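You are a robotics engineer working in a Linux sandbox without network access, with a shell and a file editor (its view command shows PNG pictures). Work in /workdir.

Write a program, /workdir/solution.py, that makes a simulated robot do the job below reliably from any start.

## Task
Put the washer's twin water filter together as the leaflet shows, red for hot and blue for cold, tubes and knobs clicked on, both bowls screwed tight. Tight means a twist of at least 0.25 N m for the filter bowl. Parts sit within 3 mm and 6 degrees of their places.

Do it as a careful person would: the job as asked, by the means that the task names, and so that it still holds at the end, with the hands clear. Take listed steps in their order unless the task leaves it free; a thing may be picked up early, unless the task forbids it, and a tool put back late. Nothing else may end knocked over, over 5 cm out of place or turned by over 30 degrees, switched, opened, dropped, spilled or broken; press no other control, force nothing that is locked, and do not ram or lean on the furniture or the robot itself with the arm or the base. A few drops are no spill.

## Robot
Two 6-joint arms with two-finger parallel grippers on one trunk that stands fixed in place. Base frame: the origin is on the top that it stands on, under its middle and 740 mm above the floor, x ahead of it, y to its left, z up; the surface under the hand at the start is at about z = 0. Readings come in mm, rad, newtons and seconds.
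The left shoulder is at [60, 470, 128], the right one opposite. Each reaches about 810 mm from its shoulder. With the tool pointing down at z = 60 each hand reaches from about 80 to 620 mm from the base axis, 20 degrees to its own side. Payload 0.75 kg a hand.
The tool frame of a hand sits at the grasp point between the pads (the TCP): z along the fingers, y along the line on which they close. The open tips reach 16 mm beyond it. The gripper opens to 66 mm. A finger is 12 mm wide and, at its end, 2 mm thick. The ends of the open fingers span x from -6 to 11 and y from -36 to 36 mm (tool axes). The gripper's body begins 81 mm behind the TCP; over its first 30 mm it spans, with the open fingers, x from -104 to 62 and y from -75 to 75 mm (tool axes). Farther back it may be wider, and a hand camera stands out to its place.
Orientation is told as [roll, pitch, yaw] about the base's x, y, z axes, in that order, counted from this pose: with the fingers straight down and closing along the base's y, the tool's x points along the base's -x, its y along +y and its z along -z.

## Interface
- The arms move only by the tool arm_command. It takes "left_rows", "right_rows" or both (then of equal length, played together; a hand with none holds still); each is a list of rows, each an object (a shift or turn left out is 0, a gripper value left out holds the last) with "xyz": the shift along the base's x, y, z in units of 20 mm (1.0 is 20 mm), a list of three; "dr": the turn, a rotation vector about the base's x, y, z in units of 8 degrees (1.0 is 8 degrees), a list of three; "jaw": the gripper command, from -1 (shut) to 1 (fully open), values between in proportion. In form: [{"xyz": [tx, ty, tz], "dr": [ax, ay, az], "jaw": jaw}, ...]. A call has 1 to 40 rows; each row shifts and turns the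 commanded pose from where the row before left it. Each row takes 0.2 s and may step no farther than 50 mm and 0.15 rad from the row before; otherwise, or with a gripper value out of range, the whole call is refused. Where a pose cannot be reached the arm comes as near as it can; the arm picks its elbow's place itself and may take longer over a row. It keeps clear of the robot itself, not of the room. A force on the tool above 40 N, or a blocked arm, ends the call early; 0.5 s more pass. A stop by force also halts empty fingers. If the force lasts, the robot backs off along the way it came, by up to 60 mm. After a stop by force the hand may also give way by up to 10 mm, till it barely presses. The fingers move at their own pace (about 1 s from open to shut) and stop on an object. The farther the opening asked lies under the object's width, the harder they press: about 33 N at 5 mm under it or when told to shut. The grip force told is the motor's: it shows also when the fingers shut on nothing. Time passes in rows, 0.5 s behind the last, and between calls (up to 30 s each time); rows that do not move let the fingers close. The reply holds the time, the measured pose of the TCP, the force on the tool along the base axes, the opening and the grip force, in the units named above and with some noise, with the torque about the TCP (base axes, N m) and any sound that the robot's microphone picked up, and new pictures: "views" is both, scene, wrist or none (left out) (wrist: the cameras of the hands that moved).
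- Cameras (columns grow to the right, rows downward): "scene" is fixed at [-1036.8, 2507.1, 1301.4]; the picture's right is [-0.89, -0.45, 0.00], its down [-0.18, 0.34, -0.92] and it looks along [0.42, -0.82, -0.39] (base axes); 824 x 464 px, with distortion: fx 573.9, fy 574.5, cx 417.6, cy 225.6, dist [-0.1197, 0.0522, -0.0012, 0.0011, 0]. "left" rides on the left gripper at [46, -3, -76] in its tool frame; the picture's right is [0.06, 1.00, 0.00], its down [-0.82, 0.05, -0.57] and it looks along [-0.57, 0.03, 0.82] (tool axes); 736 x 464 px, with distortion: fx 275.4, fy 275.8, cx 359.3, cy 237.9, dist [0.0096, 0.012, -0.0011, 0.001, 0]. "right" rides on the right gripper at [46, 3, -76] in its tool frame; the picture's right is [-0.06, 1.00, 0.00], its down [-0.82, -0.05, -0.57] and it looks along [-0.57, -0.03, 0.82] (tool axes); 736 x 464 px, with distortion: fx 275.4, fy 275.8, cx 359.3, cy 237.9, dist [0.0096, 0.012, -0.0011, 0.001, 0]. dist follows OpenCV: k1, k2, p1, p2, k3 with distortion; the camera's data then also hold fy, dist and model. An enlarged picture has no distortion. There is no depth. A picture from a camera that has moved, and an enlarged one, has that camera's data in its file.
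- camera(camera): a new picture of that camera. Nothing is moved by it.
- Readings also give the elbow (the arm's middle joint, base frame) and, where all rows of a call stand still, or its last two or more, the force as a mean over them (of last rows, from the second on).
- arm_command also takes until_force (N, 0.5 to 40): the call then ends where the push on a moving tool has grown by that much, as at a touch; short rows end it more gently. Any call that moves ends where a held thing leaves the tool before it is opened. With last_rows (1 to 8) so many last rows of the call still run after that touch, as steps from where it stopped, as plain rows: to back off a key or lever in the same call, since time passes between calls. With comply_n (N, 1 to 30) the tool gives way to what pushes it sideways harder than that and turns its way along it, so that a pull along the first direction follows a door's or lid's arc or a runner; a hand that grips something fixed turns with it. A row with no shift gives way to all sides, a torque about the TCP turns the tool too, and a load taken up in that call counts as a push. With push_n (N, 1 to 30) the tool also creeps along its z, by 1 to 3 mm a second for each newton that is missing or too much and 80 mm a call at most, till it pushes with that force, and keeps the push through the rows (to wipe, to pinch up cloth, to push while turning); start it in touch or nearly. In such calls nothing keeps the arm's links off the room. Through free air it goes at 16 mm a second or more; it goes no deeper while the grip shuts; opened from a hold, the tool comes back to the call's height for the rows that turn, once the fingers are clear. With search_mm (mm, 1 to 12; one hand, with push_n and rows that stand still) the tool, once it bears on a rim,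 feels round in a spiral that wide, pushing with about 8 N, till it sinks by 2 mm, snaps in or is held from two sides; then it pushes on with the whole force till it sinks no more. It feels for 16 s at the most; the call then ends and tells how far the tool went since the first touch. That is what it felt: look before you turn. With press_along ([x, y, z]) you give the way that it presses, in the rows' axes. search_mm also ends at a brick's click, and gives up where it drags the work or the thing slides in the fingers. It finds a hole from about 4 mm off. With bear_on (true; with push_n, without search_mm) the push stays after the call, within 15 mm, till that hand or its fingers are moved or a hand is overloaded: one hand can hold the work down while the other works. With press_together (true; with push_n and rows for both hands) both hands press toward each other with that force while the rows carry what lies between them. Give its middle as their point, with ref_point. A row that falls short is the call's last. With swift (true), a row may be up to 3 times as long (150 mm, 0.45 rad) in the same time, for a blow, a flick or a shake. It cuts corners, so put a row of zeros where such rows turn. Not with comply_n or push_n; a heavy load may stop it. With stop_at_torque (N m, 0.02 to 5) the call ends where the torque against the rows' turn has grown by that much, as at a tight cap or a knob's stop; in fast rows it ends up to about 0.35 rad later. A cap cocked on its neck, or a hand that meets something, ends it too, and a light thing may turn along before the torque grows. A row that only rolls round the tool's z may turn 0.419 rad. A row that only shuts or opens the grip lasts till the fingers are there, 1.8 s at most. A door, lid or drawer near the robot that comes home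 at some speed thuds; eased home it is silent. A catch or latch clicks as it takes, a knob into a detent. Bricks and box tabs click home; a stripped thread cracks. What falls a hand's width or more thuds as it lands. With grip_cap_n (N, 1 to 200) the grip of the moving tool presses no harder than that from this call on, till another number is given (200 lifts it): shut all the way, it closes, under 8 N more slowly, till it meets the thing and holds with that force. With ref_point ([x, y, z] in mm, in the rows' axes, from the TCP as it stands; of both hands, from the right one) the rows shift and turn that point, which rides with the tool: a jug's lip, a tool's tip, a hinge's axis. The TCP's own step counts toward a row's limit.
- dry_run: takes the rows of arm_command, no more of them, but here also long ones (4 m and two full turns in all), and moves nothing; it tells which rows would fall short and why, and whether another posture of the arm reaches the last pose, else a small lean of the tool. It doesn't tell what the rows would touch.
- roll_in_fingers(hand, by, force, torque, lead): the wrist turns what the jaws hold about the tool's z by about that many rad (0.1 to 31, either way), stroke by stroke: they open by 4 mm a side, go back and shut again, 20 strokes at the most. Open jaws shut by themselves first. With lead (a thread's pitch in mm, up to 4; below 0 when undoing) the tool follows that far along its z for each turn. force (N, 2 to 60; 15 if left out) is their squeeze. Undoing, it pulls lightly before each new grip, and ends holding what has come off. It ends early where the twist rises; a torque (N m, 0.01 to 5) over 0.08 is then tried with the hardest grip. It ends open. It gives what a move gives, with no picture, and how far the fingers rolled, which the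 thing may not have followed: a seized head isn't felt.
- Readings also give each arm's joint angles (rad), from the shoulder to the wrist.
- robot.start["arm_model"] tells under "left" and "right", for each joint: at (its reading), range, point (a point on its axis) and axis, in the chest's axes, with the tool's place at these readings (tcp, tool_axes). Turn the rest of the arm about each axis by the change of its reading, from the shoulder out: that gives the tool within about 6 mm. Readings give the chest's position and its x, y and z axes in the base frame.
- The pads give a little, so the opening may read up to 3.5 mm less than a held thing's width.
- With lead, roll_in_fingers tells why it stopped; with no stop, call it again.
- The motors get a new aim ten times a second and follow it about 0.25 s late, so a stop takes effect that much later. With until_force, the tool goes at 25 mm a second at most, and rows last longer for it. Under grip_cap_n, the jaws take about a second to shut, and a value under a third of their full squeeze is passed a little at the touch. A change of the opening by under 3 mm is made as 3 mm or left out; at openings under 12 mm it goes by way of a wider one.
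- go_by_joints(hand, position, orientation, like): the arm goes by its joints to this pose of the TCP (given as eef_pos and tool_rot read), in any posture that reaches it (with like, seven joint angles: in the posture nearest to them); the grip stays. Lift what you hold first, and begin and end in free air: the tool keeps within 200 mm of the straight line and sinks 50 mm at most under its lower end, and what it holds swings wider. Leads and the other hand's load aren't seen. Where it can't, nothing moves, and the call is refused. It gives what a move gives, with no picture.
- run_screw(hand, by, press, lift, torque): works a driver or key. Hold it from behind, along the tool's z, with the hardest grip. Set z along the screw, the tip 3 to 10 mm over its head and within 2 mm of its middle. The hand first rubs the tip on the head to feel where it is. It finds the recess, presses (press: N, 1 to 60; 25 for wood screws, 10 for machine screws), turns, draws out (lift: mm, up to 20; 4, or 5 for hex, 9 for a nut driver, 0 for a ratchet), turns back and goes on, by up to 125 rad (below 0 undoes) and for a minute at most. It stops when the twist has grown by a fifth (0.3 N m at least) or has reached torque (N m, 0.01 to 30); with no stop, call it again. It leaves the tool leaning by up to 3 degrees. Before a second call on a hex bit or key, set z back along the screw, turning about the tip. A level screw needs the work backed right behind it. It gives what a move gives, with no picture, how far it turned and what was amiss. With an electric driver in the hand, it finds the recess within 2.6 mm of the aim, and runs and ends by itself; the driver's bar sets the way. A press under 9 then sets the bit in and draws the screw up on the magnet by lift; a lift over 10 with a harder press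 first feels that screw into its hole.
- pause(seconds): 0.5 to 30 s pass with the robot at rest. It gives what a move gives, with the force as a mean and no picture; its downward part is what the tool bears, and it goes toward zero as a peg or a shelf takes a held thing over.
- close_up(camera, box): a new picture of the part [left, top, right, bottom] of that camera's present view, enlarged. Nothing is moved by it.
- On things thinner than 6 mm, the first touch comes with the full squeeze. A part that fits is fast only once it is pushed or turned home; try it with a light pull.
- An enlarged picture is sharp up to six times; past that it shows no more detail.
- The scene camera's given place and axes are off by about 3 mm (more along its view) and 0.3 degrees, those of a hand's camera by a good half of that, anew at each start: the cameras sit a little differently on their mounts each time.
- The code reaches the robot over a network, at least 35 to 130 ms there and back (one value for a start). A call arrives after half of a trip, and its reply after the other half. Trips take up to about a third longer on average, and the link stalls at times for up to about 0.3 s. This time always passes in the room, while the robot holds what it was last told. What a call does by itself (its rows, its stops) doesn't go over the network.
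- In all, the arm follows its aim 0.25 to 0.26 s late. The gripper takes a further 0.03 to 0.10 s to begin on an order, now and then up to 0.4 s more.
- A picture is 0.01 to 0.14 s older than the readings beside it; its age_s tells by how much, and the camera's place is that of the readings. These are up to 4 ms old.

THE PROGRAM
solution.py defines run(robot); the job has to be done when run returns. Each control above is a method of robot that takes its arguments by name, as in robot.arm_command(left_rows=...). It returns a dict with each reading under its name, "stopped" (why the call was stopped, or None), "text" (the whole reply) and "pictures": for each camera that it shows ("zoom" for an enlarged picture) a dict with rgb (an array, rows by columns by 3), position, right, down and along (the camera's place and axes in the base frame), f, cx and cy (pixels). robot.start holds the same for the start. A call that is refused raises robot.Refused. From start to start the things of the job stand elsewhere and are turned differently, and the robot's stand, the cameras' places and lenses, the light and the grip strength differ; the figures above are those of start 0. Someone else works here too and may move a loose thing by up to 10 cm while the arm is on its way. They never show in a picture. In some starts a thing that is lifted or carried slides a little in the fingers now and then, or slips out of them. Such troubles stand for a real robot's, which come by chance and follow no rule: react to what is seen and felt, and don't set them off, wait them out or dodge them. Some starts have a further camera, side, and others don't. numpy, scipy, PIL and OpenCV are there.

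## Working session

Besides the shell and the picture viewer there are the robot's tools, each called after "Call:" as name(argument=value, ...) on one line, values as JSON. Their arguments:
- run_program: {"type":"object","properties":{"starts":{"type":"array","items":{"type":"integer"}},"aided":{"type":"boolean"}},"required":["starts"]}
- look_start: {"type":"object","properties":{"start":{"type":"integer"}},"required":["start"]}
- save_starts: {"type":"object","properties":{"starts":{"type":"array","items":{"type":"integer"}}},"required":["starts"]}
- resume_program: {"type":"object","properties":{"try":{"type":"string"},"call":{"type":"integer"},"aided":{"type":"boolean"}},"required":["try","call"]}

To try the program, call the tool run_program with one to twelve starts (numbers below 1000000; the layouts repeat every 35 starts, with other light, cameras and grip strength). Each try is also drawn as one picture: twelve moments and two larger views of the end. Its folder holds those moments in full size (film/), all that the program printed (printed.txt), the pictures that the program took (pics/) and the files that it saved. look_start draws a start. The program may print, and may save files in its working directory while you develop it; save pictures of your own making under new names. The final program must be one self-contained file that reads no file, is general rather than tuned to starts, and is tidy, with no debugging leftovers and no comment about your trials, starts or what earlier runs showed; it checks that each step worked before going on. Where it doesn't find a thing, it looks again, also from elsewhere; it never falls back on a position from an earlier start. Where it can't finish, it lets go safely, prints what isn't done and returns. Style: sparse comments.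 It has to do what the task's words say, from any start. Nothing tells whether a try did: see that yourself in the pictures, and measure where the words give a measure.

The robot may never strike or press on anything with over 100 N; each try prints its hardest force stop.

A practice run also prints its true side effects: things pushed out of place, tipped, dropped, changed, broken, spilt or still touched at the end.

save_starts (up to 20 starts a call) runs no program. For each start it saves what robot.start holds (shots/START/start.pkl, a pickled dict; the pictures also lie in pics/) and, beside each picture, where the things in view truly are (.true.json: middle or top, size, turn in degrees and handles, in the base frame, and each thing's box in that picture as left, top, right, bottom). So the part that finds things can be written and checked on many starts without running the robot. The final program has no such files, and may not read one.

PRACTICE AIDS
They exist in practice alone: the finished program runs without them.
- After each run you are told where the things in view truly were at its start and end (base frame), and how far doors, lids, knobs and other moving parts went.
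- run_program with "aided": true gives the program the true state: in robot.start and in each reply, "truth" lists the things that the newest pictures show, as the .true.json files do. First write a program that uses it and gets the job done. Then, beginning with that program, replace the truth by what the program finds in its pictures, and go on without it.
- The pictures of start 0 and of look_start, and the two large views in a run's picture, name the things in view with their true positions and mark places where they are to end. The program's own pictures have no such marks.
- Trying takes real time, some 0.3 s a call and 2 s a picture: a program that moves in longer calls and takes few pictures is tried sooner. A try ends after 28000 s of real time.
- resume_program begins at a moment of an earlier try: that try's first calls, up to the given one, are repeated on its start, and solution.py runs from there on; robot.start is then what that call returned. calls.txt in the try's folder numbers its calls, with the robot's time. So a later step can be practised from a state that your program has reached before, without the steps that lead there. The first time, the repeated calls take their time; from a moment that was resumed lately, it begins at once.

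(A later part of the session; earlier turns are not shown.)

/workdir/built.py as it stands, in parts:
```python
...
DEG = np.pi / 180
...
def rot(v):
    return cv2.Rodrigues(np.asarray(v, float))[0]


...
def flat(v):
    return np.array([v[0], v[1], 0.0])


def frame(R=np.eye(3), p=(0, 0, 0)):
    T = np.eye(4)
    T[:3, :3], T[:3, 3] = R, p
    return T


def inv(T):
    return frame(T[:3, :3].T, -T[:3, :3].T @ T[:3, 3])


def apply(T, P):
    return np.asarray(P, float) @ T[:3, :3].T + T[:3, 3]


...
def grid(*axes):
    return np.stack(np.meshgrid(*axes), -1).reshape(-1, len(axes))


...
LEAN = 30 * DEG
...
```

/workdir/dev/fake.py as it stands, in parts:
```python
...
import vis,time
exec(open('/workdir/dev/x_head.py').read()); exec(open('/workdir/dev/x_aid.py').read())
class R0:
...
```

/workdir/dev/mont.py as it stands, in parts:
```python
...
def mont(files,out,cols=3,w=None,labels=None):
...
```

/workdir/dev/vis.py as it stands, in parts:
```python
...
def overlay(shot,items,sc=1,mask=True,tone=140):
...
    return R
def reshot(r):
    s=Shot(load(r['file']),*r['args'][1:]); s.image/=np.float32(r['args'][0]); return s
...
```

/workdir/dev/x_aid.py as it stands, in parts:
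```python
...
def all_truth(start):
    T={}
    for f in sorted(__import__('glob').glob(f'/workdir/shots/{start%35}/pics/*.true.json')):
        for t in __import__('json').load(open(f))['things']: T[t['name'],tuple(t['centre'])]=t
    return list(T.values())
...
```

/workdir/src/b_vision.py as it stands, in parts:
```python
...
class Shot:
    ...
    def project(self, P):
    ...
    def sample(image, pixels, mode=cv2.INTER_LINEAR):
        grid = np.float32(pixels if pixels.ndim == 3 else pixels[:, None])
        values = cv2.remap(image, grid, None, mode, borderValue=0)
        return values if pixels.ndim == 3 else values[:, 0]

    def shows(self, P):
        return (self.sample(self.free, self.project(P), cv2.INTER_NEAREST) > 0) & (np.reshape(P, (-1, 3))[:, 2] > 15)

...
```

```bash
cd /workdir; cat src/h_plan.py src/k_job.py dev/x_head.py dev/x_aid.py dev/vis.py dev/show.py dev/e11.py dev/e8.py dev/e10.py
```

```text
# `grip` is the tool's pose in the part's frame, `place` the part's pose on the table or None for its seat.
Plan = namedtuple("Plan", "cost hand thing grip place")
SPINS = [frame(rot(Z * a)) for a in np.arange(24) * 15 * DEG]


def strain(arm, T):
    """What speaks against a tool pose: a leaning tool, joints near their limits."""
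    q = arm.solve(T) if T[2, 2] < -0.45 and abs(T[2, 1]) < 0.52 else None
    if q is None:
        return np.inf
    margin = np.minimum(q - arm.LOW, arm.HIGH - q)
    return 12 * angle(T[:3, 2], -Z) ** 2 + 25 * abs(T[2, 1]) + abs(q[5]) + 30 * np.maximum(0.3 - margin, 0).sum()


def easiest(space, options, poses_of, least, ample=22):
    """The cost and the choice among options (extra cost, tool pose, choice) that leave the least room or more."""
    best = np.inf, None
    ranked = [(extra + strain(space.arm, T), T, choice) for extra, T, choice in options]
    for cost, T, choice in sorted(ranked, key=lambda option: option[0]):
        if cost >= best[0]:
            break
        room = space.along(poses_of(T))
        cost += max(ample - room, 0) ** 2 / 12
        if room > least and cost < best[0]:
            best = cost, choice
    return best


def approach(T):
    return [T, backed(T, 35), backed(T, 75), shifted(T, 45 * Z)]


class Planner:
    """Chooses a hand and a grip that bring a part to its seat, or else to a handier place on the table."""

    def __init__(self, bench):
        self.bench = bench

    @staticmethod
    def ways_to_hold(kind):
        """Tool poses in the part's frame, all but for a turn about its axis, with the tool's tilt in degrees."""
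        for tilt in range(-180, 180, 15):
            sideways = 30 < abs(tilt) < 150
            if kind is SEAL:
                pinches = [(0, side * 26.6, kind.grip - abs(tilt) / 30) for side in (-1, 1) if abs(tilt) <= 30]
            elif sideways:
                pinches = [(0, 0, 14)] if kind is KNOB else [(0, 0, share * kind.length) for share in (0.5, 0.68)]
            else:
                pinches = [(0, 0, kind.grip if abs(tilt) < 90 else max(kind.length - kind.grip, 12))]
            for pinch in pinches:
                depth = 3.5 if sideways and kind is TUBE else 0
                yield tilt, frame(rot(Y * tilt * DEG) @ DOWN, pinch) @ frame(p=-PINCH - depth * Z)

    def grips(self, hand, thing):
        """For each way to hold the thing that the hand can take: cost, tilt and the grip."""
        space, found = self.bench.space(hand, thing), []
        up = Z @ thing.pose[:3, :3]
        level = frame(rot(Z * np.arctan2(up[1], up[0])))
        for tilt, hold in self.ways_to_hold(thing.kind):
            grips = [level @ spin @ hold for spin in SPINS]
            cost, grip = easiest(space, [(0, thing.pose @ grip, grip) for grip in grips], approach, 3)
            if grip is not None:
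                found.append((cost, tilt, grip))
        return sorted(found, key=lambda option: option[0])

    def at_seat(self, hand, kind, colour, grip, without=None):
        """The cost and the part's pose on the manifold, turned the best way, for fitting it with that grip."""
        low = kind.entry - 3 - kind.seat if kind is SEAL else 0
        outside = unit([SIDES[colour] * (2 if kind is KNOB else 1), -1, 0])
        options = [(-8 * (seat @ grip)[:3, 0] @ outside, self.bench.manifold @ seat @ grip, seat)
                   for seat in (seat_of(kind, colour) @ spin for spin in SPINS)]
        return easiest(self.bench.space(hand, without), options,
                       lambda T: [shifted(T, Z * (low + 8)), shifted(T, Z * (kind.entry + 8 - kind.seat))], 2, 14)

    def at_spot(self, hand, thing, grip, place):
        """The same for setting the part down on the table in that pose, or turned about the vertical."""
        spot = frame(p=apply(place, Z * thing.kind.length / 2))
        reach = unit(flat(spot[:3, 3] - hand.arm.shoulder))
        # A lying part is best taken up again with its axis across the line from the shoulder.
        options = [(10 * abs(reach @ pose[:3, 2]), pose @ grip, pose)
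                   for pose in (spot @ spin @ inv(spot) @ place for spin in SPINS)]
        return easiest(self.bench.space(hand, thing), options, approach, 5)

    def spots(self, thing, hands):
        """Free places on the table within easy reach of these hands, the best first."""
        points = grid(np.arange(20.0, 500, 20), np.arange(-400.0, 401, 20), [12.0])
        room = np.min([distances(points, obstacle) for obstacle in self.bench.obstacles(thing)], 0) - thing.kind.radius
        cost = np.maximum(80 - room, 0) ** 2 / 60 + np.where(room < 16, np.inf, 0)
        cost += np.linalg.norm(points - thing.centre, axis=1) / 40
        for hand in hands:
            reach = np.linalg.norm((points - hand.arm.shoulder)[:, :2], axis=1)
            cost += (np.maximum(reach - 450, 0) / 18) ** 2 + (np.maximum(300 - reach, 0) / 18) ** 2
        chosen = []
        for k in np.argsort(cost)[:400]:
            if cost[k] < np.inf and all(norm(flat(points[k]) - other) > 35 for _, other in chosen):
                chosen.append((cost[k], flat(points[k])))
        return chosen[:6]

    def plan(self, thing, colour):
        kind, hands = thing.kind, self.bench.hands
        seat = (self.bench.manifold @ seat_of(kind, colour))[:3, 3]
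        fitter = min(hands, key=lambda hand: norm(seat - hand.arm.shoulder))
        grips = {hand: self.grips(hand, thing) for hand in hands}
        plans = [Plan(cost + abs(tilt) + self.at_seat(hand, kind, colour, grip, thing)[0], hand, thing, grip, None)
                 for hand in hands for cost, tilt, grip in grips[hand] if abs(tilt) <= kind.lean]
        upright, lying = frame(), frame(rot(Y * np.pi / 2), (-kind.length / 2, 0, kind.radius))
        for extra, stance in ((45, upright), (120, lying)):
            for hand in hands:
                if min((plan.cost for plan in plans), default=np.inf) < extra or (kind is SEAL and stance is lying):
                    continue
                spots = self.spots(thing, {hand, fitter})
                for cost, _, grip in grips[hand]:
                    for far, spot in spots:
                        if cost + far + extra < min((plan.cost for plan in plans), default=np.inf):
                            more, place = self.at_spot(hand, thing, grip, shifted(self.rolled(stance, grip), spot))
                            plans.append(Plan(cost + far + extra + more, hand, thing, grip, place))
        return min((plan for plan in plans if plan.cost < np.inf), key=lambda plan: plan.cost, default=None)

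    @staticmethod
    def rolled(stance, grip):
        """The stance, turned about the part's axis so that the fingers close level and come from above."""
        level = frame(rot(Z * np.arctan2(grip[0, 1], grip[1, 1])))
        return min((stance @ spin @ level for spin in SPINS[::12]), key=lambda pose: (pose @ grip)[2, 2])


class Handling:
    """Taking parts up, setting them down and fitting them."""

    def __init__(self, bench, planner):
        self.bench, self.planner = bench, planner

    def pick(self, plan):
        bench, hand, thing = self.bench, plan.hand, plan.thing
        bench.park(bench.other(hand))
        bench.travel(hand, backed(thing.pose @ plan.grip, 75))
        bench.sight(hand, hand.shoot(), thing)
        hand.slide(backed(thing.pose @ plan.grip, 30))
        for _ in range(3):
            if not bench.sight(hand, hand.shoot(), thing):
                raise Trouble(f"the {thing} is not where it was")
            miss = (inv(thing.pose @ plan.grip) @ hand.pose)[:2, 3]
            if norm(miss) < 3:
                break
            hand.slide(backed(thing.pose @ plan.grip, 30), 8)
        if thing.kind is SEAL:
            hand.jaws(26)
        hand.slide(backed(thing.pose @ plan.grip, 10), 10)
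        hand.slide(thing.pose @ plan.grip, 5)
        hand.jaws(0, grip_cap_n=thing.kind.squeeze)
        bench.loose.remove(thing)
        thing.pose, hand.load = inv(plan.grip), thing
        hand.rise(45)
        if not hand.sight_load(hand.shoot()):
            raise Trouble(f"the {thing} is not in the fingers")

    def let_go(self, hand):
        thing, hand.load = hand.load, None
        thing.pose = hand.pose @ thing.pose
        hand.jaws(14 if thing.kind is SEAL else 66, grip_cap_n=200)
        return thing

    def set_down(self, hand, place):
        bench, thing = self.bench, hand.load
        bench.travel(hand, shifted(place @ inv(thing.pose), 45 * Z))
        hand.sight_load(hand.shoot())
        hand.slide(shifted(place @ inv(thing.pose), 8 * Z), 10)
        hand.press(3, 8)
        bench.loose.append(self.let_go(hand))
        hand.slide(backed(hand.pose, 30), 10)
        hand.jaws(66)
        bench.sight(hand, hand.shoot(), thing)
        hand.slide(backed(hand.pose, 45))

    def over(self, hand, seat, height):
        """The tool's pose that puts the held part's foot at that height over its seat."""
        return self.bench.manifold @ shifted(seat, Z * (height - seat[2, 3])) @ inv(hand.load.pose)

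    def foot(self, hand, seat):
        """Looks where the held part's foot is: its shift from the seat's axis and its height."""
        shot = hand.shoot()
        if not hand.sight_load(shot, True):
            raise Trouble(f"the {hand.load} has slipped")
        if not self.bench.sight_manifold(hand, shot):
            raise Trouble("the manifold is not where it was")
        return (hand.pose @ hand.load.pose)[:3, 3] - flat(apply(self.bench.manifold, seat[:3, 3]))

    def line_up(self, hand, seat, height, within):
        hand.slide(self.over(hand, seat, height), 5)
        for _ in range(6):
            foot = self.foot(hand, seat)
            if norm(foot[:2]) < within and abs(foot[2] - height) < 2.5:
                break
            if norm(foot[:2]) > 3 or abs(foot[2] - height) > 2.5:
                hand.slide(self.over(hand, seat, height), 5)
            else:
                hand.trim(hand.load.pose[:3, 3], -foot)
        return foot

    def bring(self, hand, colour):
        kind = hand.load.kind
        seat = self.planner.at_seat(hand, kind, colour, inv(hand.load.pose))[1]
        if seat is None:
            raise Trouble("no room at the seat")
        self.bench.travel(hand, self.over(hand, seat, kind.entry + 18))
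        self.foot(hand, seat)
        return seat


import pickle,sys
np.set_printoptions(precision=2,suppress=True,linewidth=220)
class Log:
    def __init__(s,robot):
        s.r=robot; s.log=[]; s.start=robot.start; s.Refused=robot.Refused; s.truth={}; s.add('start',{},robot.start); s.last=robot.start
    def add(s,n,a,r):
        d={k:v for k,v in r.items() if k!='pictures'}
        d['pictures']={c:{k:v for k,v in p.items() if k!='rgb'} for c,p in r.get('pictures',{}).items()}
        s.log.append((n,a,d))
    def save(s): pickle.dump(s.log,open('log.pkl','wb'))
    def __getattr__(s,n):
        def f(**a):
            r=getattr(s.r,n)(**a); s.add(n,a,r)
            if 'left_eef_pos' in r: s.last=r
            return r
        return f
def upright(p,yaw=0,pitch=0): return frame(rot(Z*yaw*DEG)@rot(Y*pitch*DEG)@DOWN,p)
KINDS={'seal':SEAL,'tube':TUBE,'cartridge':CARTRIDGE,'bowl':BOWL,'knob':KNOB,'block':BLOCK}
def true_thing(t):
    k=KINDS.get(t['name'].split()[-1]); c=t['name'].split()[0]
    if k is None: return None
    R=rot(Z*t['yaw']*DEG)@rot(X*t['tilt']*DEG)
    return Thing(k,c if c in PAINTS else None,frame(R,np.array(t['centre'])-R[:,2]*k.length/2-Z*(.5 if k in(SEAL,KNOB) else 0)))
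def all_truth(start):
    T={}
    for f in sorted(__import__('glob').glob(f'/workdir/shots/{start%35}/pics/*.true.json')):
        for t in __import__('json').load(open(f))['things']: T[t['name'],tuple(t['centre'])]=t
    return list(T.values())
def aided_setup(b):
    rb=b.robot; tr=rb.start['truth']; t=[t for t in tr if 'manifold' in t['name']][0]
    b.loose=[x for x in map(true_thing,tr) if x]
    b.calibration.place_manifold(frame(rot(Z*t['yaw']*DEG),flat(t['centre']))); b.calibration.cover[24:,24:]=np.diag([.5,.5,.005])**2; b.found_manifold=True
    for t in tr:
        if t['name']=='leaflet': b.leaflet=frame(rot(Z*t['yaw']*DEG),flat(t['centre']))@frame(p=(0,-96.5,0))
    for h in b.hands: b.park(h); h.measure_mount()
    for h in b.hands:
        u=min((-58,58),key=lambda u:norm(apply(b.manifold,[u,0,0])-h.arm.shoulder)); p=apply(b.manifold,[u,0,0])
        for k,(z,a,pt) in enumerate(((200,0,0),(170,-70,0),(170,70,0),(140,0,0))):
            b.travel(h,upright(p+Z*z,a,pt)); shot=h.shoot()
            if k==0:
                sc,M=search_manifold(shot,h.camera); f=shot.align(manifold_outline,inv(h.camera)@M,spread(20,20,20,4,4,4),(12,9,6,4,3,2,2),least=.012)
                b.calibration.observe(h.index,lambda e:h.arm.pose(h.angles+e)@h.mount,f)
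            elif not h.sight_manifold(shot): print('no sight')
        b.park(h)
def say(h,tag,r=None):
    r=r or h.robot.last; n=h.name
    extra=[l for l in r['text'].split('\n') if not l.startswith(('left','right','chest','clock','truth','stops so'))]
    print(tag,'#%d'%(len(h.robot.log)-1),'t%.0f'%r['clock'],'F',r[n+'_force'],'T',r[n+'_wrist_torque'],'w',r[n+'_grip_width'],r[n+'_grasp_force'],extra or '')
def tru(h,name,near):
    ts=[t for t in h.robot.last.get('truth',[]) if name in t['name']]
    if not ts: return None
    t=min(ts,key=lambda t:norm(np.array(t['centre'])-near)); return t['centre'],t['tilt']
def side_look(b,h,p):
    o=b.other(h); d=unit(flat(p-o.arm.shoulder)); yaw=np.arctan2(d[1],d[0])/DEG
    T=upright([0,0,0],yaw,-36); v=T[:3,:3]@[-np.sin(.55),0,np.cos(.55)]; T[:3,3]=p-v*400-T[:3,:3]@[46,0,-76]
    b.travel(o,T); return o
def zoom(h,p,w=70):
    s=h.shoot(); u=s.project(apply(inv(h.camera),p))[0]; u[0]=np.clip(u[0],w,736-w); u[1]=np.clip(u[1],w*.63,464-w*.63)
    h.robot.close_up(camera=h.name,box=[int(u[0]-w),int(u[1]-w*.63),int(u[0]+w),int(u[1]+w*.63)])
def trace(cls,name,after):
    f=getattr(cls,name)
    def g(s,*a,**k):
        try: r=f(s,*a,**k)
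        except Trouble as e: print('!!',name,e); raise
        after(s,r,*a); return r
    setattr(cls,name,g)
def no(h): return '#%d'%(len(h.robot.log)-1)
def rel(b,h):
    """true centre of the load relative to the true manifold"""
    t=tru(h,h.load.kind.name,apply(h.pose,h.load.centre)); return t
trace(Bench,'sight',lambda b,r,h,shot,th:print(' sight',no(h),th,'%.2f/%d'%(b.fit.support,b.fit.seen),th.centre,tru(h,th.kind.name,th.centre)))
trace(Hand,'sight_load',lambda h,r,shot,*a:print(' load',no(h),'%.2f/%d'%(h.lfit.support,h.lfit.seen),h.load.centre,h.load.axis,'w',h.opening))
trace(Handling,'foot',lambda s,r,h,seat:print('  foot',r,'m %.2f/%d chi %.0f'%(s.bench.mfit.support,s.bench.mfit.seen,h.calibration.chi),apply(h.pose,h.load.centre),rel(s.bench,h)))
trace(Hand,'press',lambda h,r,*a:say(h,'press %.1f'%h.pose[2,3],r))
RESUME=None
def run(robot):
    rb=Log(robot)
    if RESUME:
        s0=pickle.load(open('/workdir/shots/1/start.pkl','rb')); rb.start=dict(robot.start); rb.start['pictures']=s0['pictures']
        L=pickle.load(open(RESUME.rsplit('/',1)[0]+'/log.pkl','rb'))[0][2]; rb.start.setdefault('arm_model',L['arm_model']); rb.start['chest position']=L['chest position']
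    b=Bench(rb)
    if RESUME: restore(b,RESUME)
    try: go(rb,b)
    except Trouble as e: print('TROUBLE',e)
    finally: checkpoint(b); rb.save(); pickle.dump(REC,open('rec.pkl','wb'))

REC=[]
def _wrap_shots():
    oi=Shot.__init__; os_=Hand.shoot
    def shoot(h):
        s=os_(h); L=h.robot.log; s.rec=dict(hand=h.name,call=len(L)-1,k=sum(h.name in r['pictures'] for _,_,r in L[bool(RESUME):])-1,args=(h.tone*h.gain,h.mount,h.opening),angles=h.angles,camera=h.camera,tool=h.pose,manifold=h.calibration.manifold(),truth=h.robot.last.get('truth'),fits=[],load=None if h.load is None else (h.load.kind.name,h.load.colour,h.load.pose)); REC.append(s.rec); return s
    Hand.shoot=shoot
    for name in('lock','align'):
        def mk(f,name=name):
            def g(s,outline_of,pose,prior,*a,**k):
                top=not getattr(s,'busy',0); s.busy=1
                r=f(s,outline_of,pose,prior,*a,**k)
                if top:
                    s.busy=0; th=getattr(outline_of,'__self__',None)
                    if hasattr(s,'rec'): s.rec['fits'].append(dict(how=name,what=(th.kind.name,th.colour) if isinstance(th,Thing) else outline_of.__name__,start=pose,prior=prior,pose=r.pose,support=r.support,seen=r.seen,solids=[tuple(x) for x in (a[0] if name=='lock' and a else a[1] if len(a)>1 else ())]))
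                return r
            return g
        setattr(Shot,name,mk(getattr(Shot,name)))
if '__file__' in globals() and __file__.endswith('solution.py'): _wrap_shots()

def checkpoint(b):
    rb=b.robot; b.robot=None
    for h in b.hands: h.robot=None
    pickle.dump(b,open('ck%d.pkl'%(len(rb.log)-1),'wb')) if 0 else open('ck%d.pkl'%(len(rb.log)-1),'wb').write(pickle.dumps(_plain(b)))
    b.robot=rb
    for h in b.hands: h.robot=rb
def _plain(b):
    th=lambda t:None if t is None else (t.kind.name,t.colour,t.pose)
    return dict(state=b.calibration.state,cover=b.calibration.cover,loose=[th(t) for t in b.loose],fitted=[(k.name,c) for k,c in b.fitted],leaflet=b.leaflet,
      hands=[dict(tone=h.tone,way=h.way,lead=h.lead,mount=h.mount,load=th(h.load)) for h in b.hands])
def restore(b,f):
    d=pickle.load(open(f,'rb')); th=lambda t:None if t is None else Thing(KINDS[t[0]],t[1],t[2])
    b.calibration.state,b.calibration.cover=d['state'],d['cover']; b.loose=[th(t) for t in d['loose']]; b.fitted=[(KINDS[k],c) for k,c in d['fitted']]; b.leaflet=d['leaflet']; b.found_manifold=True
    for h,x in zip(b.hands,d['hands']): h.tone,h.way,h.lead,h.mount,h.load=x['tone'],x['way'],x['lead'],x['mount'],th(x['load'])
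import sys,glob,json,pickle,os
sys.path.insert(0,'/workdir/dev')
from mont import mont
_src=''.join(open(f).read() for f in sorted(glob.glob('/workdir/src/[a-z]_*.py')))
exec(compile(_src,'/workdir/built.py','exec'),globals()); open('/workdir/built.py','w').write(_src)
np.set_printoptions(precision=2,suppress=True,linewidth=220)
def load(f):
    f=f.replace('.png','').replace('.json','')
    p=json.load(open(f+'.json')); p={k:(np.array(v) if isinstance(v,list) else v) for k,v in p.items()}
    p['rgb']=cv2.imread(f+'.png')[...,::-1].copy(); p['name']=f; return p
def campose(p): return frame(squared(np.c_[p['right'],p['down'],p['along']]),p['position'])
def toolpose(r,h):
    a=r[h+'_tool_rot']; return frame(rot(Z*a[2])@rot(Y*a[1])@rot(X*a[0])@DOWN,r[h+'_eef_pos'])
def overlay(shot,items,sc=1,mask=True,tone=140):
    im=np.clip(shot.image*np.array([1,.92,.72])*tone,0,255).astype(np.uint8)[...,::-1]
    im=cv2.resize(im,None,fx=sc,fy=sc,interpolation=cv2.INTER_CUBIC)
    if mask:
        cs,_=cv2.findContours(cv2.resize(shot.free,None,fx=sc,fy=sc,interpolation=cv2.INTER_NEAREST),cv2.RETR_LIST,cv2.CHAIN_APPROX_SIMPLE); cv2.drawContours(im,cs,-1,(255,0,255),1)
    for it in items:
        f,pose=it[:2]; e=shot.edges(f,pose,2,it[2] if len(it)>2 else (),it[3] if len(it)>3 else .02)
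        if e is None: continue
        u=shot.project(apply(pose,e[0])); miss=np.abs(((u-e[2])*e[1]).sum(1))
        for p,s,m in zip(u,e[3],miss): cv2.circle(im,tuple(np.round(((p+.5)*sc-.5)*16).astype(int).tolist()),14,(0,255,0) if s>.5 and m<1.2 else (0,0,255),-1,cv2.LINE_AA,4)
    return im
def runshots(d):
    """(hand, reply, picture) for every hand picture of a logged run"""
    L=pickle.load(open(d+'/log.pkl','rb')); files={h:sorted(glob.glob(f'{d}/pics/*_{h}.png')) for h in('left','right')}; k={'left':0,'right':0}; last=None
    for n,a,r in L:
        if 'left_eef_pos' in r: last=r
        for h in r['pictures']:
            if h in k: yield h,last,files[h][k[h]]; k[h]+=1
KINDS={k.name:k for k in(SEAL,TUBE,CARTRIDGE,BOWL,KNOB,BLOCK)}
def recs(d):
    d=d if d.startswith('/') else glob.glob('/workdir/runs/'+d)[0]; R=pickle.load(open(d+'/rec.pkl','rb')); files={h:sorted(glob.glob(f'{d}/pics/*_{h}.png')) for h in('left','right')}
    for r in R: r['file']=files[r['hand']][r['k']]; r['run']=os.path.basename(d)
    return R
def reshot(r):
    s=Shot(load(r['file']),*r['args'][1:]); s.image/=np.float32(r['args'][0]); return s
def outl(f): return Thing(KINDS[f['what'][0]],f['what'][1],frame()).outline if isinstance(f['what'],tuple) else globals().get(f['what'])
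def drawrec(r,sc=1,box=None):
    im=overlay(reshot(r),[(outl(f),f['pose'],[Solid(*x) for x in f['solids']]) for f in r['fits'] if outl(f)],sc,False)
    return im if box is None else im[int(box[1]*sc):int(box[3]*sc),int(box[0]*sc):int(box[2]*sc)]
from vis import *
# show.py run cols scale box(or -) calls...
R={r['call']:r for r in recs(sys.argv[1])}; box=None if sys.argv[4]=='-' else eval(sys.argv[4])
cs=[min(R,key=lambda k:abs(k-int(c))) for c in sys.argv[5:]]
mont([drawrec(R[c],float(sys.argv[3]),box) for c in cs],'/tmp/m.png',int(sys.argv[2]),labels=['#%d '%c+' '.join('%.2f'%f['support'] for f in R[c]['fits']) for c in cs])
def go(rb,b):
    o=[]
    for h in b.hands:
        b.park(h); b.travel(h,next(b.lookouts(h,VIEWS))); o.append(h.measure_mount()); b.park(h)
    f=b.sight_manifold
    def g(h,s):
        r=f(h,s); o.append('%d%s'%(r,'/%.0f'%b.calibration.chi if r else '')); return r
    b.sight_manifold=g
    taken=b.survey(VIEWS); print(*o)
    for h,a,s in taken: s.rec['final']=h.arm.pose(a+b.calibration.lasting(h.index))@h.mount; s.rec['M']=b.manifold
    print(b.manifold[:2,3])
def go(rb,b):
    aided_setup(b); P=Planner(b); H=Handling(b,P); colour='red' if rb.start['truth'] else ''
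    seatp=(b.manifold@seat_of(TUBE,colour))[:3,3]
    for k in(SEAL,TUBE,CARTRIDGE,BOWL):
        th=min((t for t in b.loose if t.kind is k and t.colour in(None,colour)),key=lambda t:norm(t.centre-seatp))
        while 1:
            p=P.plan(th,colour); h=p.hand; print('PLAN',th,h.name,round(angle(p.grip[:3,2],-Z)/DEG),None if p.place is None else p.place[:3,3],no(h)); checkpoint(b); H.pick(p)
            if p.place is None: break
            H.set_down(h,p.place)
        seat=H.bring(h,colour); o=b.other(h)
        if k is SEAL:
            H.line_up(h,seat,63,.7); h.slide(H.over(h,seat,57),2)
        elif k is TUBE:
            H.line_up(h,seat,59,.7); h.slide(H.over(h,seat,52),2); h.press(12,10,search_mm=4)
        elif k is CARTRIDGE:
            H.line_up(h,seat,127,.7); h.slide(H.over(h,seat,116),2); say(h,'in'); H.foot(h,seat); H.line_up(h,seat,65,.7); h.slide(H.over(h,seat,55),2); say(h,'in'); H.foot(h,seat); h.slide(H.over(h,seat,44),4); h.press(3,6)
        else:
            side_look(b,h,seatp+Z*70)
            H.line_up(h,seat,113,2); H.line_up(h,seat,66,.7); zoom(o,seatp+Z*30); print('BOWL READY',no(h)); checkpoint(b); h.press(4,10); h.shoot(); print(tru(h,'bowl',seatp+Z*50)); zoom(o,seatp+Z*30)
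            for i in range(2):
                r=h.take(rb.roll_in_fingers(hand=h.name,by=12,force=20,torque=.4,lead=3)); say(h,'roll',r); print(h.pose[:3,3]); zoom(o,seatp+Z*30); h.shoot(); print(tru(h,'bowl',seatp+Z*50))
        H.let_go(h); h.rise(50); h.jaws(66); b.fitted.append((k,colour)); h.shoot(); print('after',tru(h,k.name,seatp+Z*30),seatp)
RESUME='/workdir/runs/018_start14/ck34.pkl'
def go(rb,b):
    h=b.hands[0]; h.load=None; h.lead[:]=0; h.way[:]=0
    r=h.roll(2.2,.14); q0=h.angles[5]; c=0
    for i in range(40):
        r=h.roll(.05,.06); c+=.05; print('%.2f %.3f'%(c,h.angles[5]-q0),r['left_wrist_torque'][2],end=' | ')
        if abs(r['left_wrist_torque'][2])>1.2: break
    say(h,'end'); h.jaws(66)
```

```bash
cd /workdir/dev; cat mont.py; cat > t13.py <<'E'
from vis import *
R=recs(sys.argv[1]); R=[r for r in R if 'final' in r]
print(len(R)); 
T={}
for r in R:
    for t in r['truth']: T[t['name'],tuple(t['centre'])]=t
for t in T.values(): print(t)
mont([overlay(reshot(r),[],1,False) for r in R[:6]],'/tmp/m.png',2)
E
python3 t13.py 022_start38
```

```text
import sys,cv2,numpy as np
def mont(files,out,cols=3,w=None,labels=None):
    ims=[]
    for i,f in enumerate(files):
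        im=cv2.imread(f) if isinstance(f,str) else f
        if im is None: im=np.zeros((100,100,3),np.uint8)
        if w: im=cv2.resize(im,(w,int(im.shape[0]*w/im.shape[1])),interpolation=cv2.INTER_AREA if w<im.shape[1] else cv2.INTER_CUBIC)
        im=im.copy()
        lab=labels[i] if labels else (f[-40:] if isinstance(f,str) else str(i))
        cv2.putText(im,lab,(3,12),0,0.42,(0,0,0),3);cv2.putText(im,lab,(3,12),0,0.42,(0,255,255),1)
        ims.append(im)
    H=max(i.shape[0] for i in ims);W=max(i.shape[1] for i in ims)
    rows=(len(ims)+cols-1)//cols
    M=np.zeros((rows*H,cols*W,3),np.uint8)
    for k,im in enumerate(ims):
        r,c=divmod(k,cols);M[r*H:r*H+im.shape[0],c*W:c*W+im.shape[1]]=im
    cv2.imwrite(out,M)
if __name__=='__main__':
    mont(sys.argv[4:],sys.argv[1],int(sys.argv[2]),int(sys.argv[3]) or None)
14
{'name': 'filter manifold', 'centre': [266.0, -40.0, 31.0], 'size': [320.0, 120.0, 61.0], 'yaw': 91.0, 'tilt': 0, 'foot_top_z': [0.0, 61.0]}
{'name': 'bowl seal', 'centre': [174.0, 267.0, 5.0], 'size': [58.0, 57.0, 9.0], 'yaw': -28.0, 'tilt': 0, 'foot_top_z': [0.0, 9.0]}
{'name': 'red cartridge', 'centre': [249.0, -407.0, 34.0], 'size': [38.0, 38.0, 68.0], 'yaw': 164.0, 'tilt': 0, 'foot_top_z': [0.0, 68.0]}
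{'name': 'bowl seal', 'centre': [334.0, -265.0, 5.0], 'size': [58.0, 57.0, 9.0], 'yaw': -13.0, 'tilt': 0, 'foot_top_z': [0.0, 9.0]}
{'name': 'blue cartridge', 'centre': [365.0, 398.0, 34.0], 'size': [38.0, 38.0, 68.0], 'yaw': 7.0, 'tilt': 0, 'foot_top_z': [0.0, 68.0]}
{'name': 'strainer tube', 'centre': [445.0, 405.0, 42.0], 'size': [16.0, 16.0, 84.0], 'yaw': -83.0, 'tilt': 0, 'foot_top_z': [0.0, 84.0]}
{'name': 'filter bowl', 'centre': [394.0, 141.0, 28.0], 'size': [57.0, 55.0, 91.0], 'yaw': -165.0, 'tilt': 90, 'foot_top_z': [0.0, 55.0]}
{'name': 'red valve knob', 'centre': [194.0, 359.0, 11.0], 'size': [36.0, 36.0, 21.0], 'yaw': -113.0, 'tilt': 0, 'foot_top_z': [0.0, 21.0]}
{'name': 'strainer tube', 'centre': [248.0, -265.0, 42.0], 'size': [16.0, 16.0, 84.0], 'yaw': -111.0, 'tilt': 0, 'foot_top_z': [0.0, 84.0]}
{'name': 'filter bowl', 'centre': [410.0, 13.0, 28.0], 'size': [57.0, 55.0, 91.0], 'yaw': -127.0, 'tilt': 90, 'foot_top_z': [0.0, 55.0]}
{'name': 'blue valve knob', 'centre': [577.0, -243.0, 11.0], 'size': [36.0, 36.0, 21.0], 'yaw': -82.0, 'tilt': 0, 'foot_top_z': [0.0, 21.0]}
{'name': 'holder block', 'centre': [248.0, -265.0, 11.0], 'size': [52.0, 52.0, 22.0], 'yaw': -111.0, 'tilt': 0, 'foot_top_z': [0.0, 22.0]}
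{'name': 'holder block', 'centre': [445.0, 405.0, 11.0], 'size': [52.0, 52.0, 22.0], 'yaw': -83.0, 'tilt': 0, 'foot_top_z': [0.0, 22.0]}
```

View /tmp/m.png

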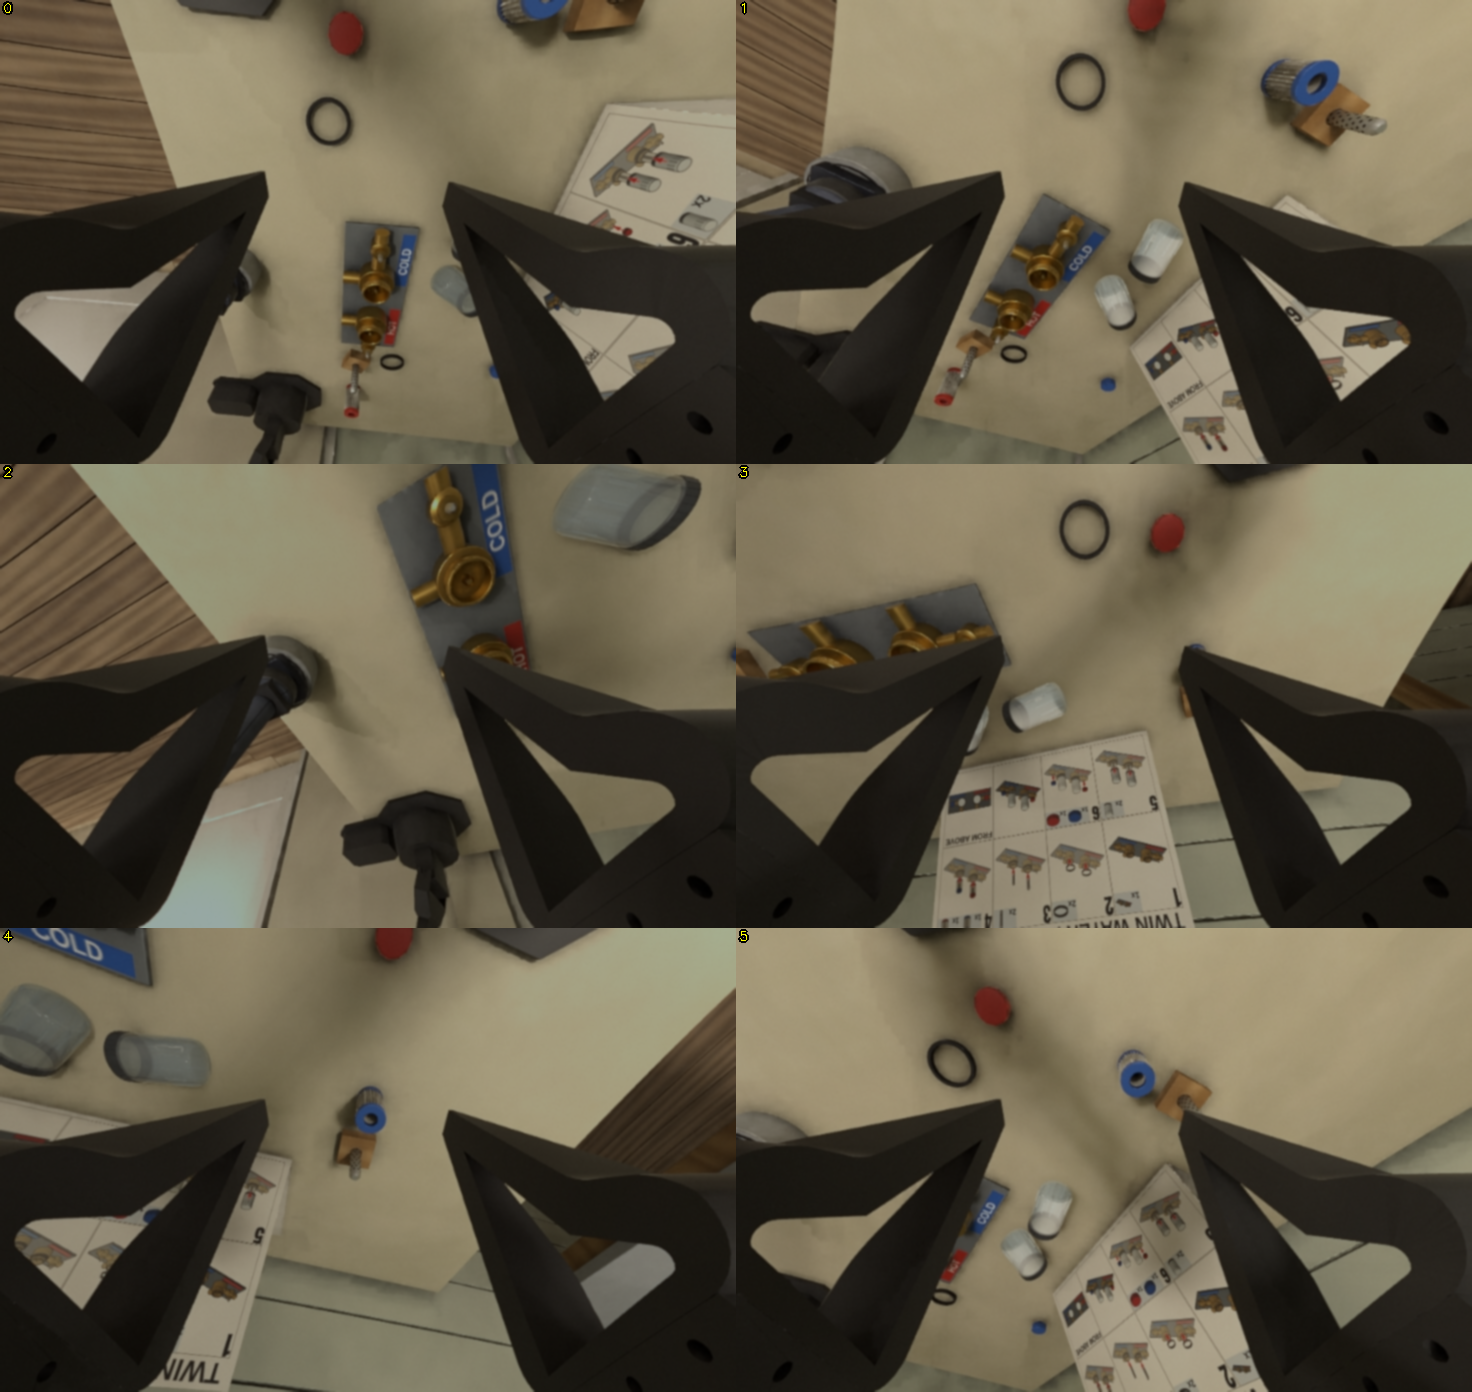

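```bash
cd /workdir/dev; cat > t13.py <<'E'
from vis import *
ims=[]
for s in (45,48,53,55,57,59,62,64,68):
    R=[r for r in recs('022_start%d'%s) if 'final' in r]
    ims+=[overlay(reshot(R[int(sys.argv[1])]),[],.7,False)]
mont(ims,'/tmp/m.png',3)
E
python3 t13.py 1
```

```text
(no output)
```

View /tmp/m.png

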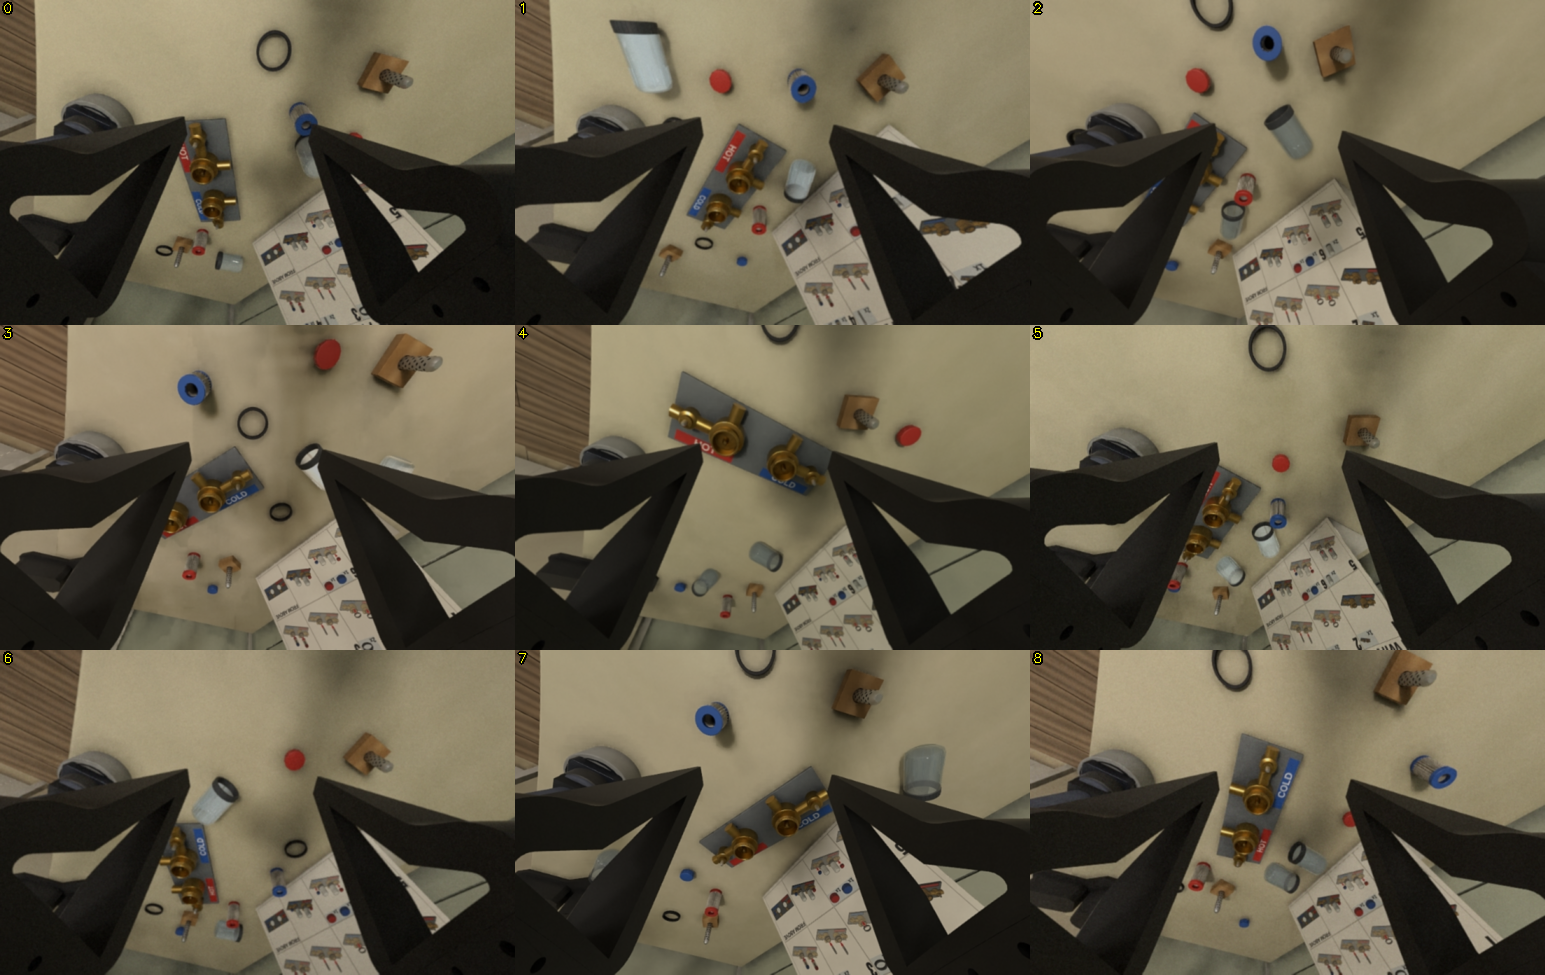

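```bash
cd /workdir/dev; cat > t14.py <<'E'
from vis import *
exec(open('x_head.py').read().split('class Log')[0]); src=open('x_head.py').read(); exec(src[src.index('KINDS='):])
L=[]
for s in range(35):
    for t in all_truth(s):
        if t['name']=='leaflet': L.append((s,*t['centre'][:2],t['yaw'])); break
print(np.array(L).astype(int).tolist())
acc={}
for s in (38,45,48,53,55,57,59,62,64,68):
    R=[r for r in recs('022_start%d'%s) if 'final' in r]
    T={}
    for r in R:
        for t in r['truth']: T[t['name'],tuple(t['centre'])]=t
    for t in all_truth(s): T[t['name'],tuple(t['centre'])]=t
    lf=[t for t in T.values() if t['name']=='leaflet']
    for r in R:
        sh=reshot(r); C=inv(r['final'])
        def add(n,P):
            P=apply(C,P); P=P[sh.shows(P)]
            if len(P): acc.setdefault(n,[]).append(np.median(sh.sample(sh.image,sh.project(P)),0))
        for t in lf:
            F=frame(rot(Z*t['yaw']*DEG),flat(t['centre']))@frame(p=(0,-96.5,0))
            add('leaf',apply(F@frame(rot(-X*LEAN)),grid(np.linspace(-190,190,20),[0],np.linspace(20,280,15))))
            add('front',apply(F,grid(np.linspace(-190,190,20),[-20,-30],[0])))
        for t in T.values():
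            if t['name']=='holder block': add('wood',apply(frame(rot(Z*t['yaw']*DEG),flat(t['centre'])),grid([-17,17],[-17,17],[22])))
            if t['name']=='filter bowl': add('bowl',np.array(t['centre'])+grid([-5,5],[-5,5],[0]))
            if t['name']=='strainer tube': add('tube',np.array(t['centre'])+grid([0],[0],[10,15,20,25]))
for n,v in acc.items():
    v=np.array(v); print(n,len(v),'light',np.percentile(v.mean(1),[2,10,50,90,98]),'r/g',np.percentile(v[:,0]/v[:,1],[2,10,50,90,98]),'b/g',np.percentile(v[:,2]/v[:,1],[2,10,50,90,98]))
E
python3 t14.py
```

```text
Traceback (most recent call last):
  File "/workdir/dev/t14.py", line 2, in <module>
    exec(open('x_head.py').read().split('class Log')[0]); src=open('x_head.py').read(); exec(src[src.index('KINDS='):])
                                                                                                 ~~~~~~~~~^^^^^^^^^^
ValueError: substring not found
```

```bash
cd /workdir/dev; cat >> vis.py <<'E'
_a=open('/workdir/dev/x_aid.py').read() if 'def true_thing' in open('/workdir/dev/x_aid.py').read() else ''
exec(_a[_a.index('def true_thing'):_a.index('def aided_setup')])
def truths(R,s=None):
    T={}
    for r in R:
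        for t in r['truth'] or []: T[t['name'],tuple(t['centre'])]=t
    if s is not None:
        for t in all_truth(s): T[t['name'],tuple(t['centre'])]=t
    return list(T.values())
SURVEYS=(38,45,48,53,55,57,59,62,64,68)
E
sed -i '2d' t14.py; python3 t14.py
```

```text
[[0, 604, -14, -88], [1, 640, 34, -92], [2, 588, 27, -96], [3, 615, 112, -85], [4, 618, 94, -93], [5, 625, 25, -91], [7, 635, 69, -87], [9, 639, 113, -92], [10, 598, -2, -93], [11, 625, 97, -95], [12, 603, 35, -90], [13, 545, 86, -91], [14, 640, -1, -86], [15, 581, 16, -86], [16, 596, -108, -87], [17, 635, 82, -88], [18, 478, -80, -97], [19, 634, -134, -87], [20, 630, -28, -95], [21, 632, -25, -84], [22, 650, -109, -86], [23, 576, 138, -86], [25, 641, -66, -85], [26, 504, -58, -87], [28, 576, 27, -94], [29, 554, 41, -85], [30, 620, 38, -96], [31, 594, 191, -91], [32, 583, -22, -94], [33, 631, 12, -87], [34, 645, -30, -91]]
leaf 118 light [0.95 1.07 1.16 1.26 1.36] r/g [0.96 0.97 0.98 0.99 0.99] b/g [1.06 1.08 1.1  1.12 1.12]
front 126 light [0.7  0.82 0.94 1.01 1.09] r/g [0.98 0.99 1.   1.02 1.02] b/g [0.96 0.97 0.99 1.01 1.03]
tube 160 light [0.45 0.49 0.63 0.82 1.1 ] r/g [0.96 0.97 1.   1.05 1.11] b/g [0.89 0.96 1.03 1.1  1.13]
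bowl 209 light [0.62 0.71 0.88 1.35 1.49] r/g [0.87 0.87 0.89 0.93 0.95] b/g [1.12 1.15 1.19 1.24 1.27]
wood 187 light [0.42 0.48 0.6  0.74 0.82] r/g [1.04 1.13 1.21 1.27 1.29] b/g [0.7  0.73 0.79 0.87 0.98]
```

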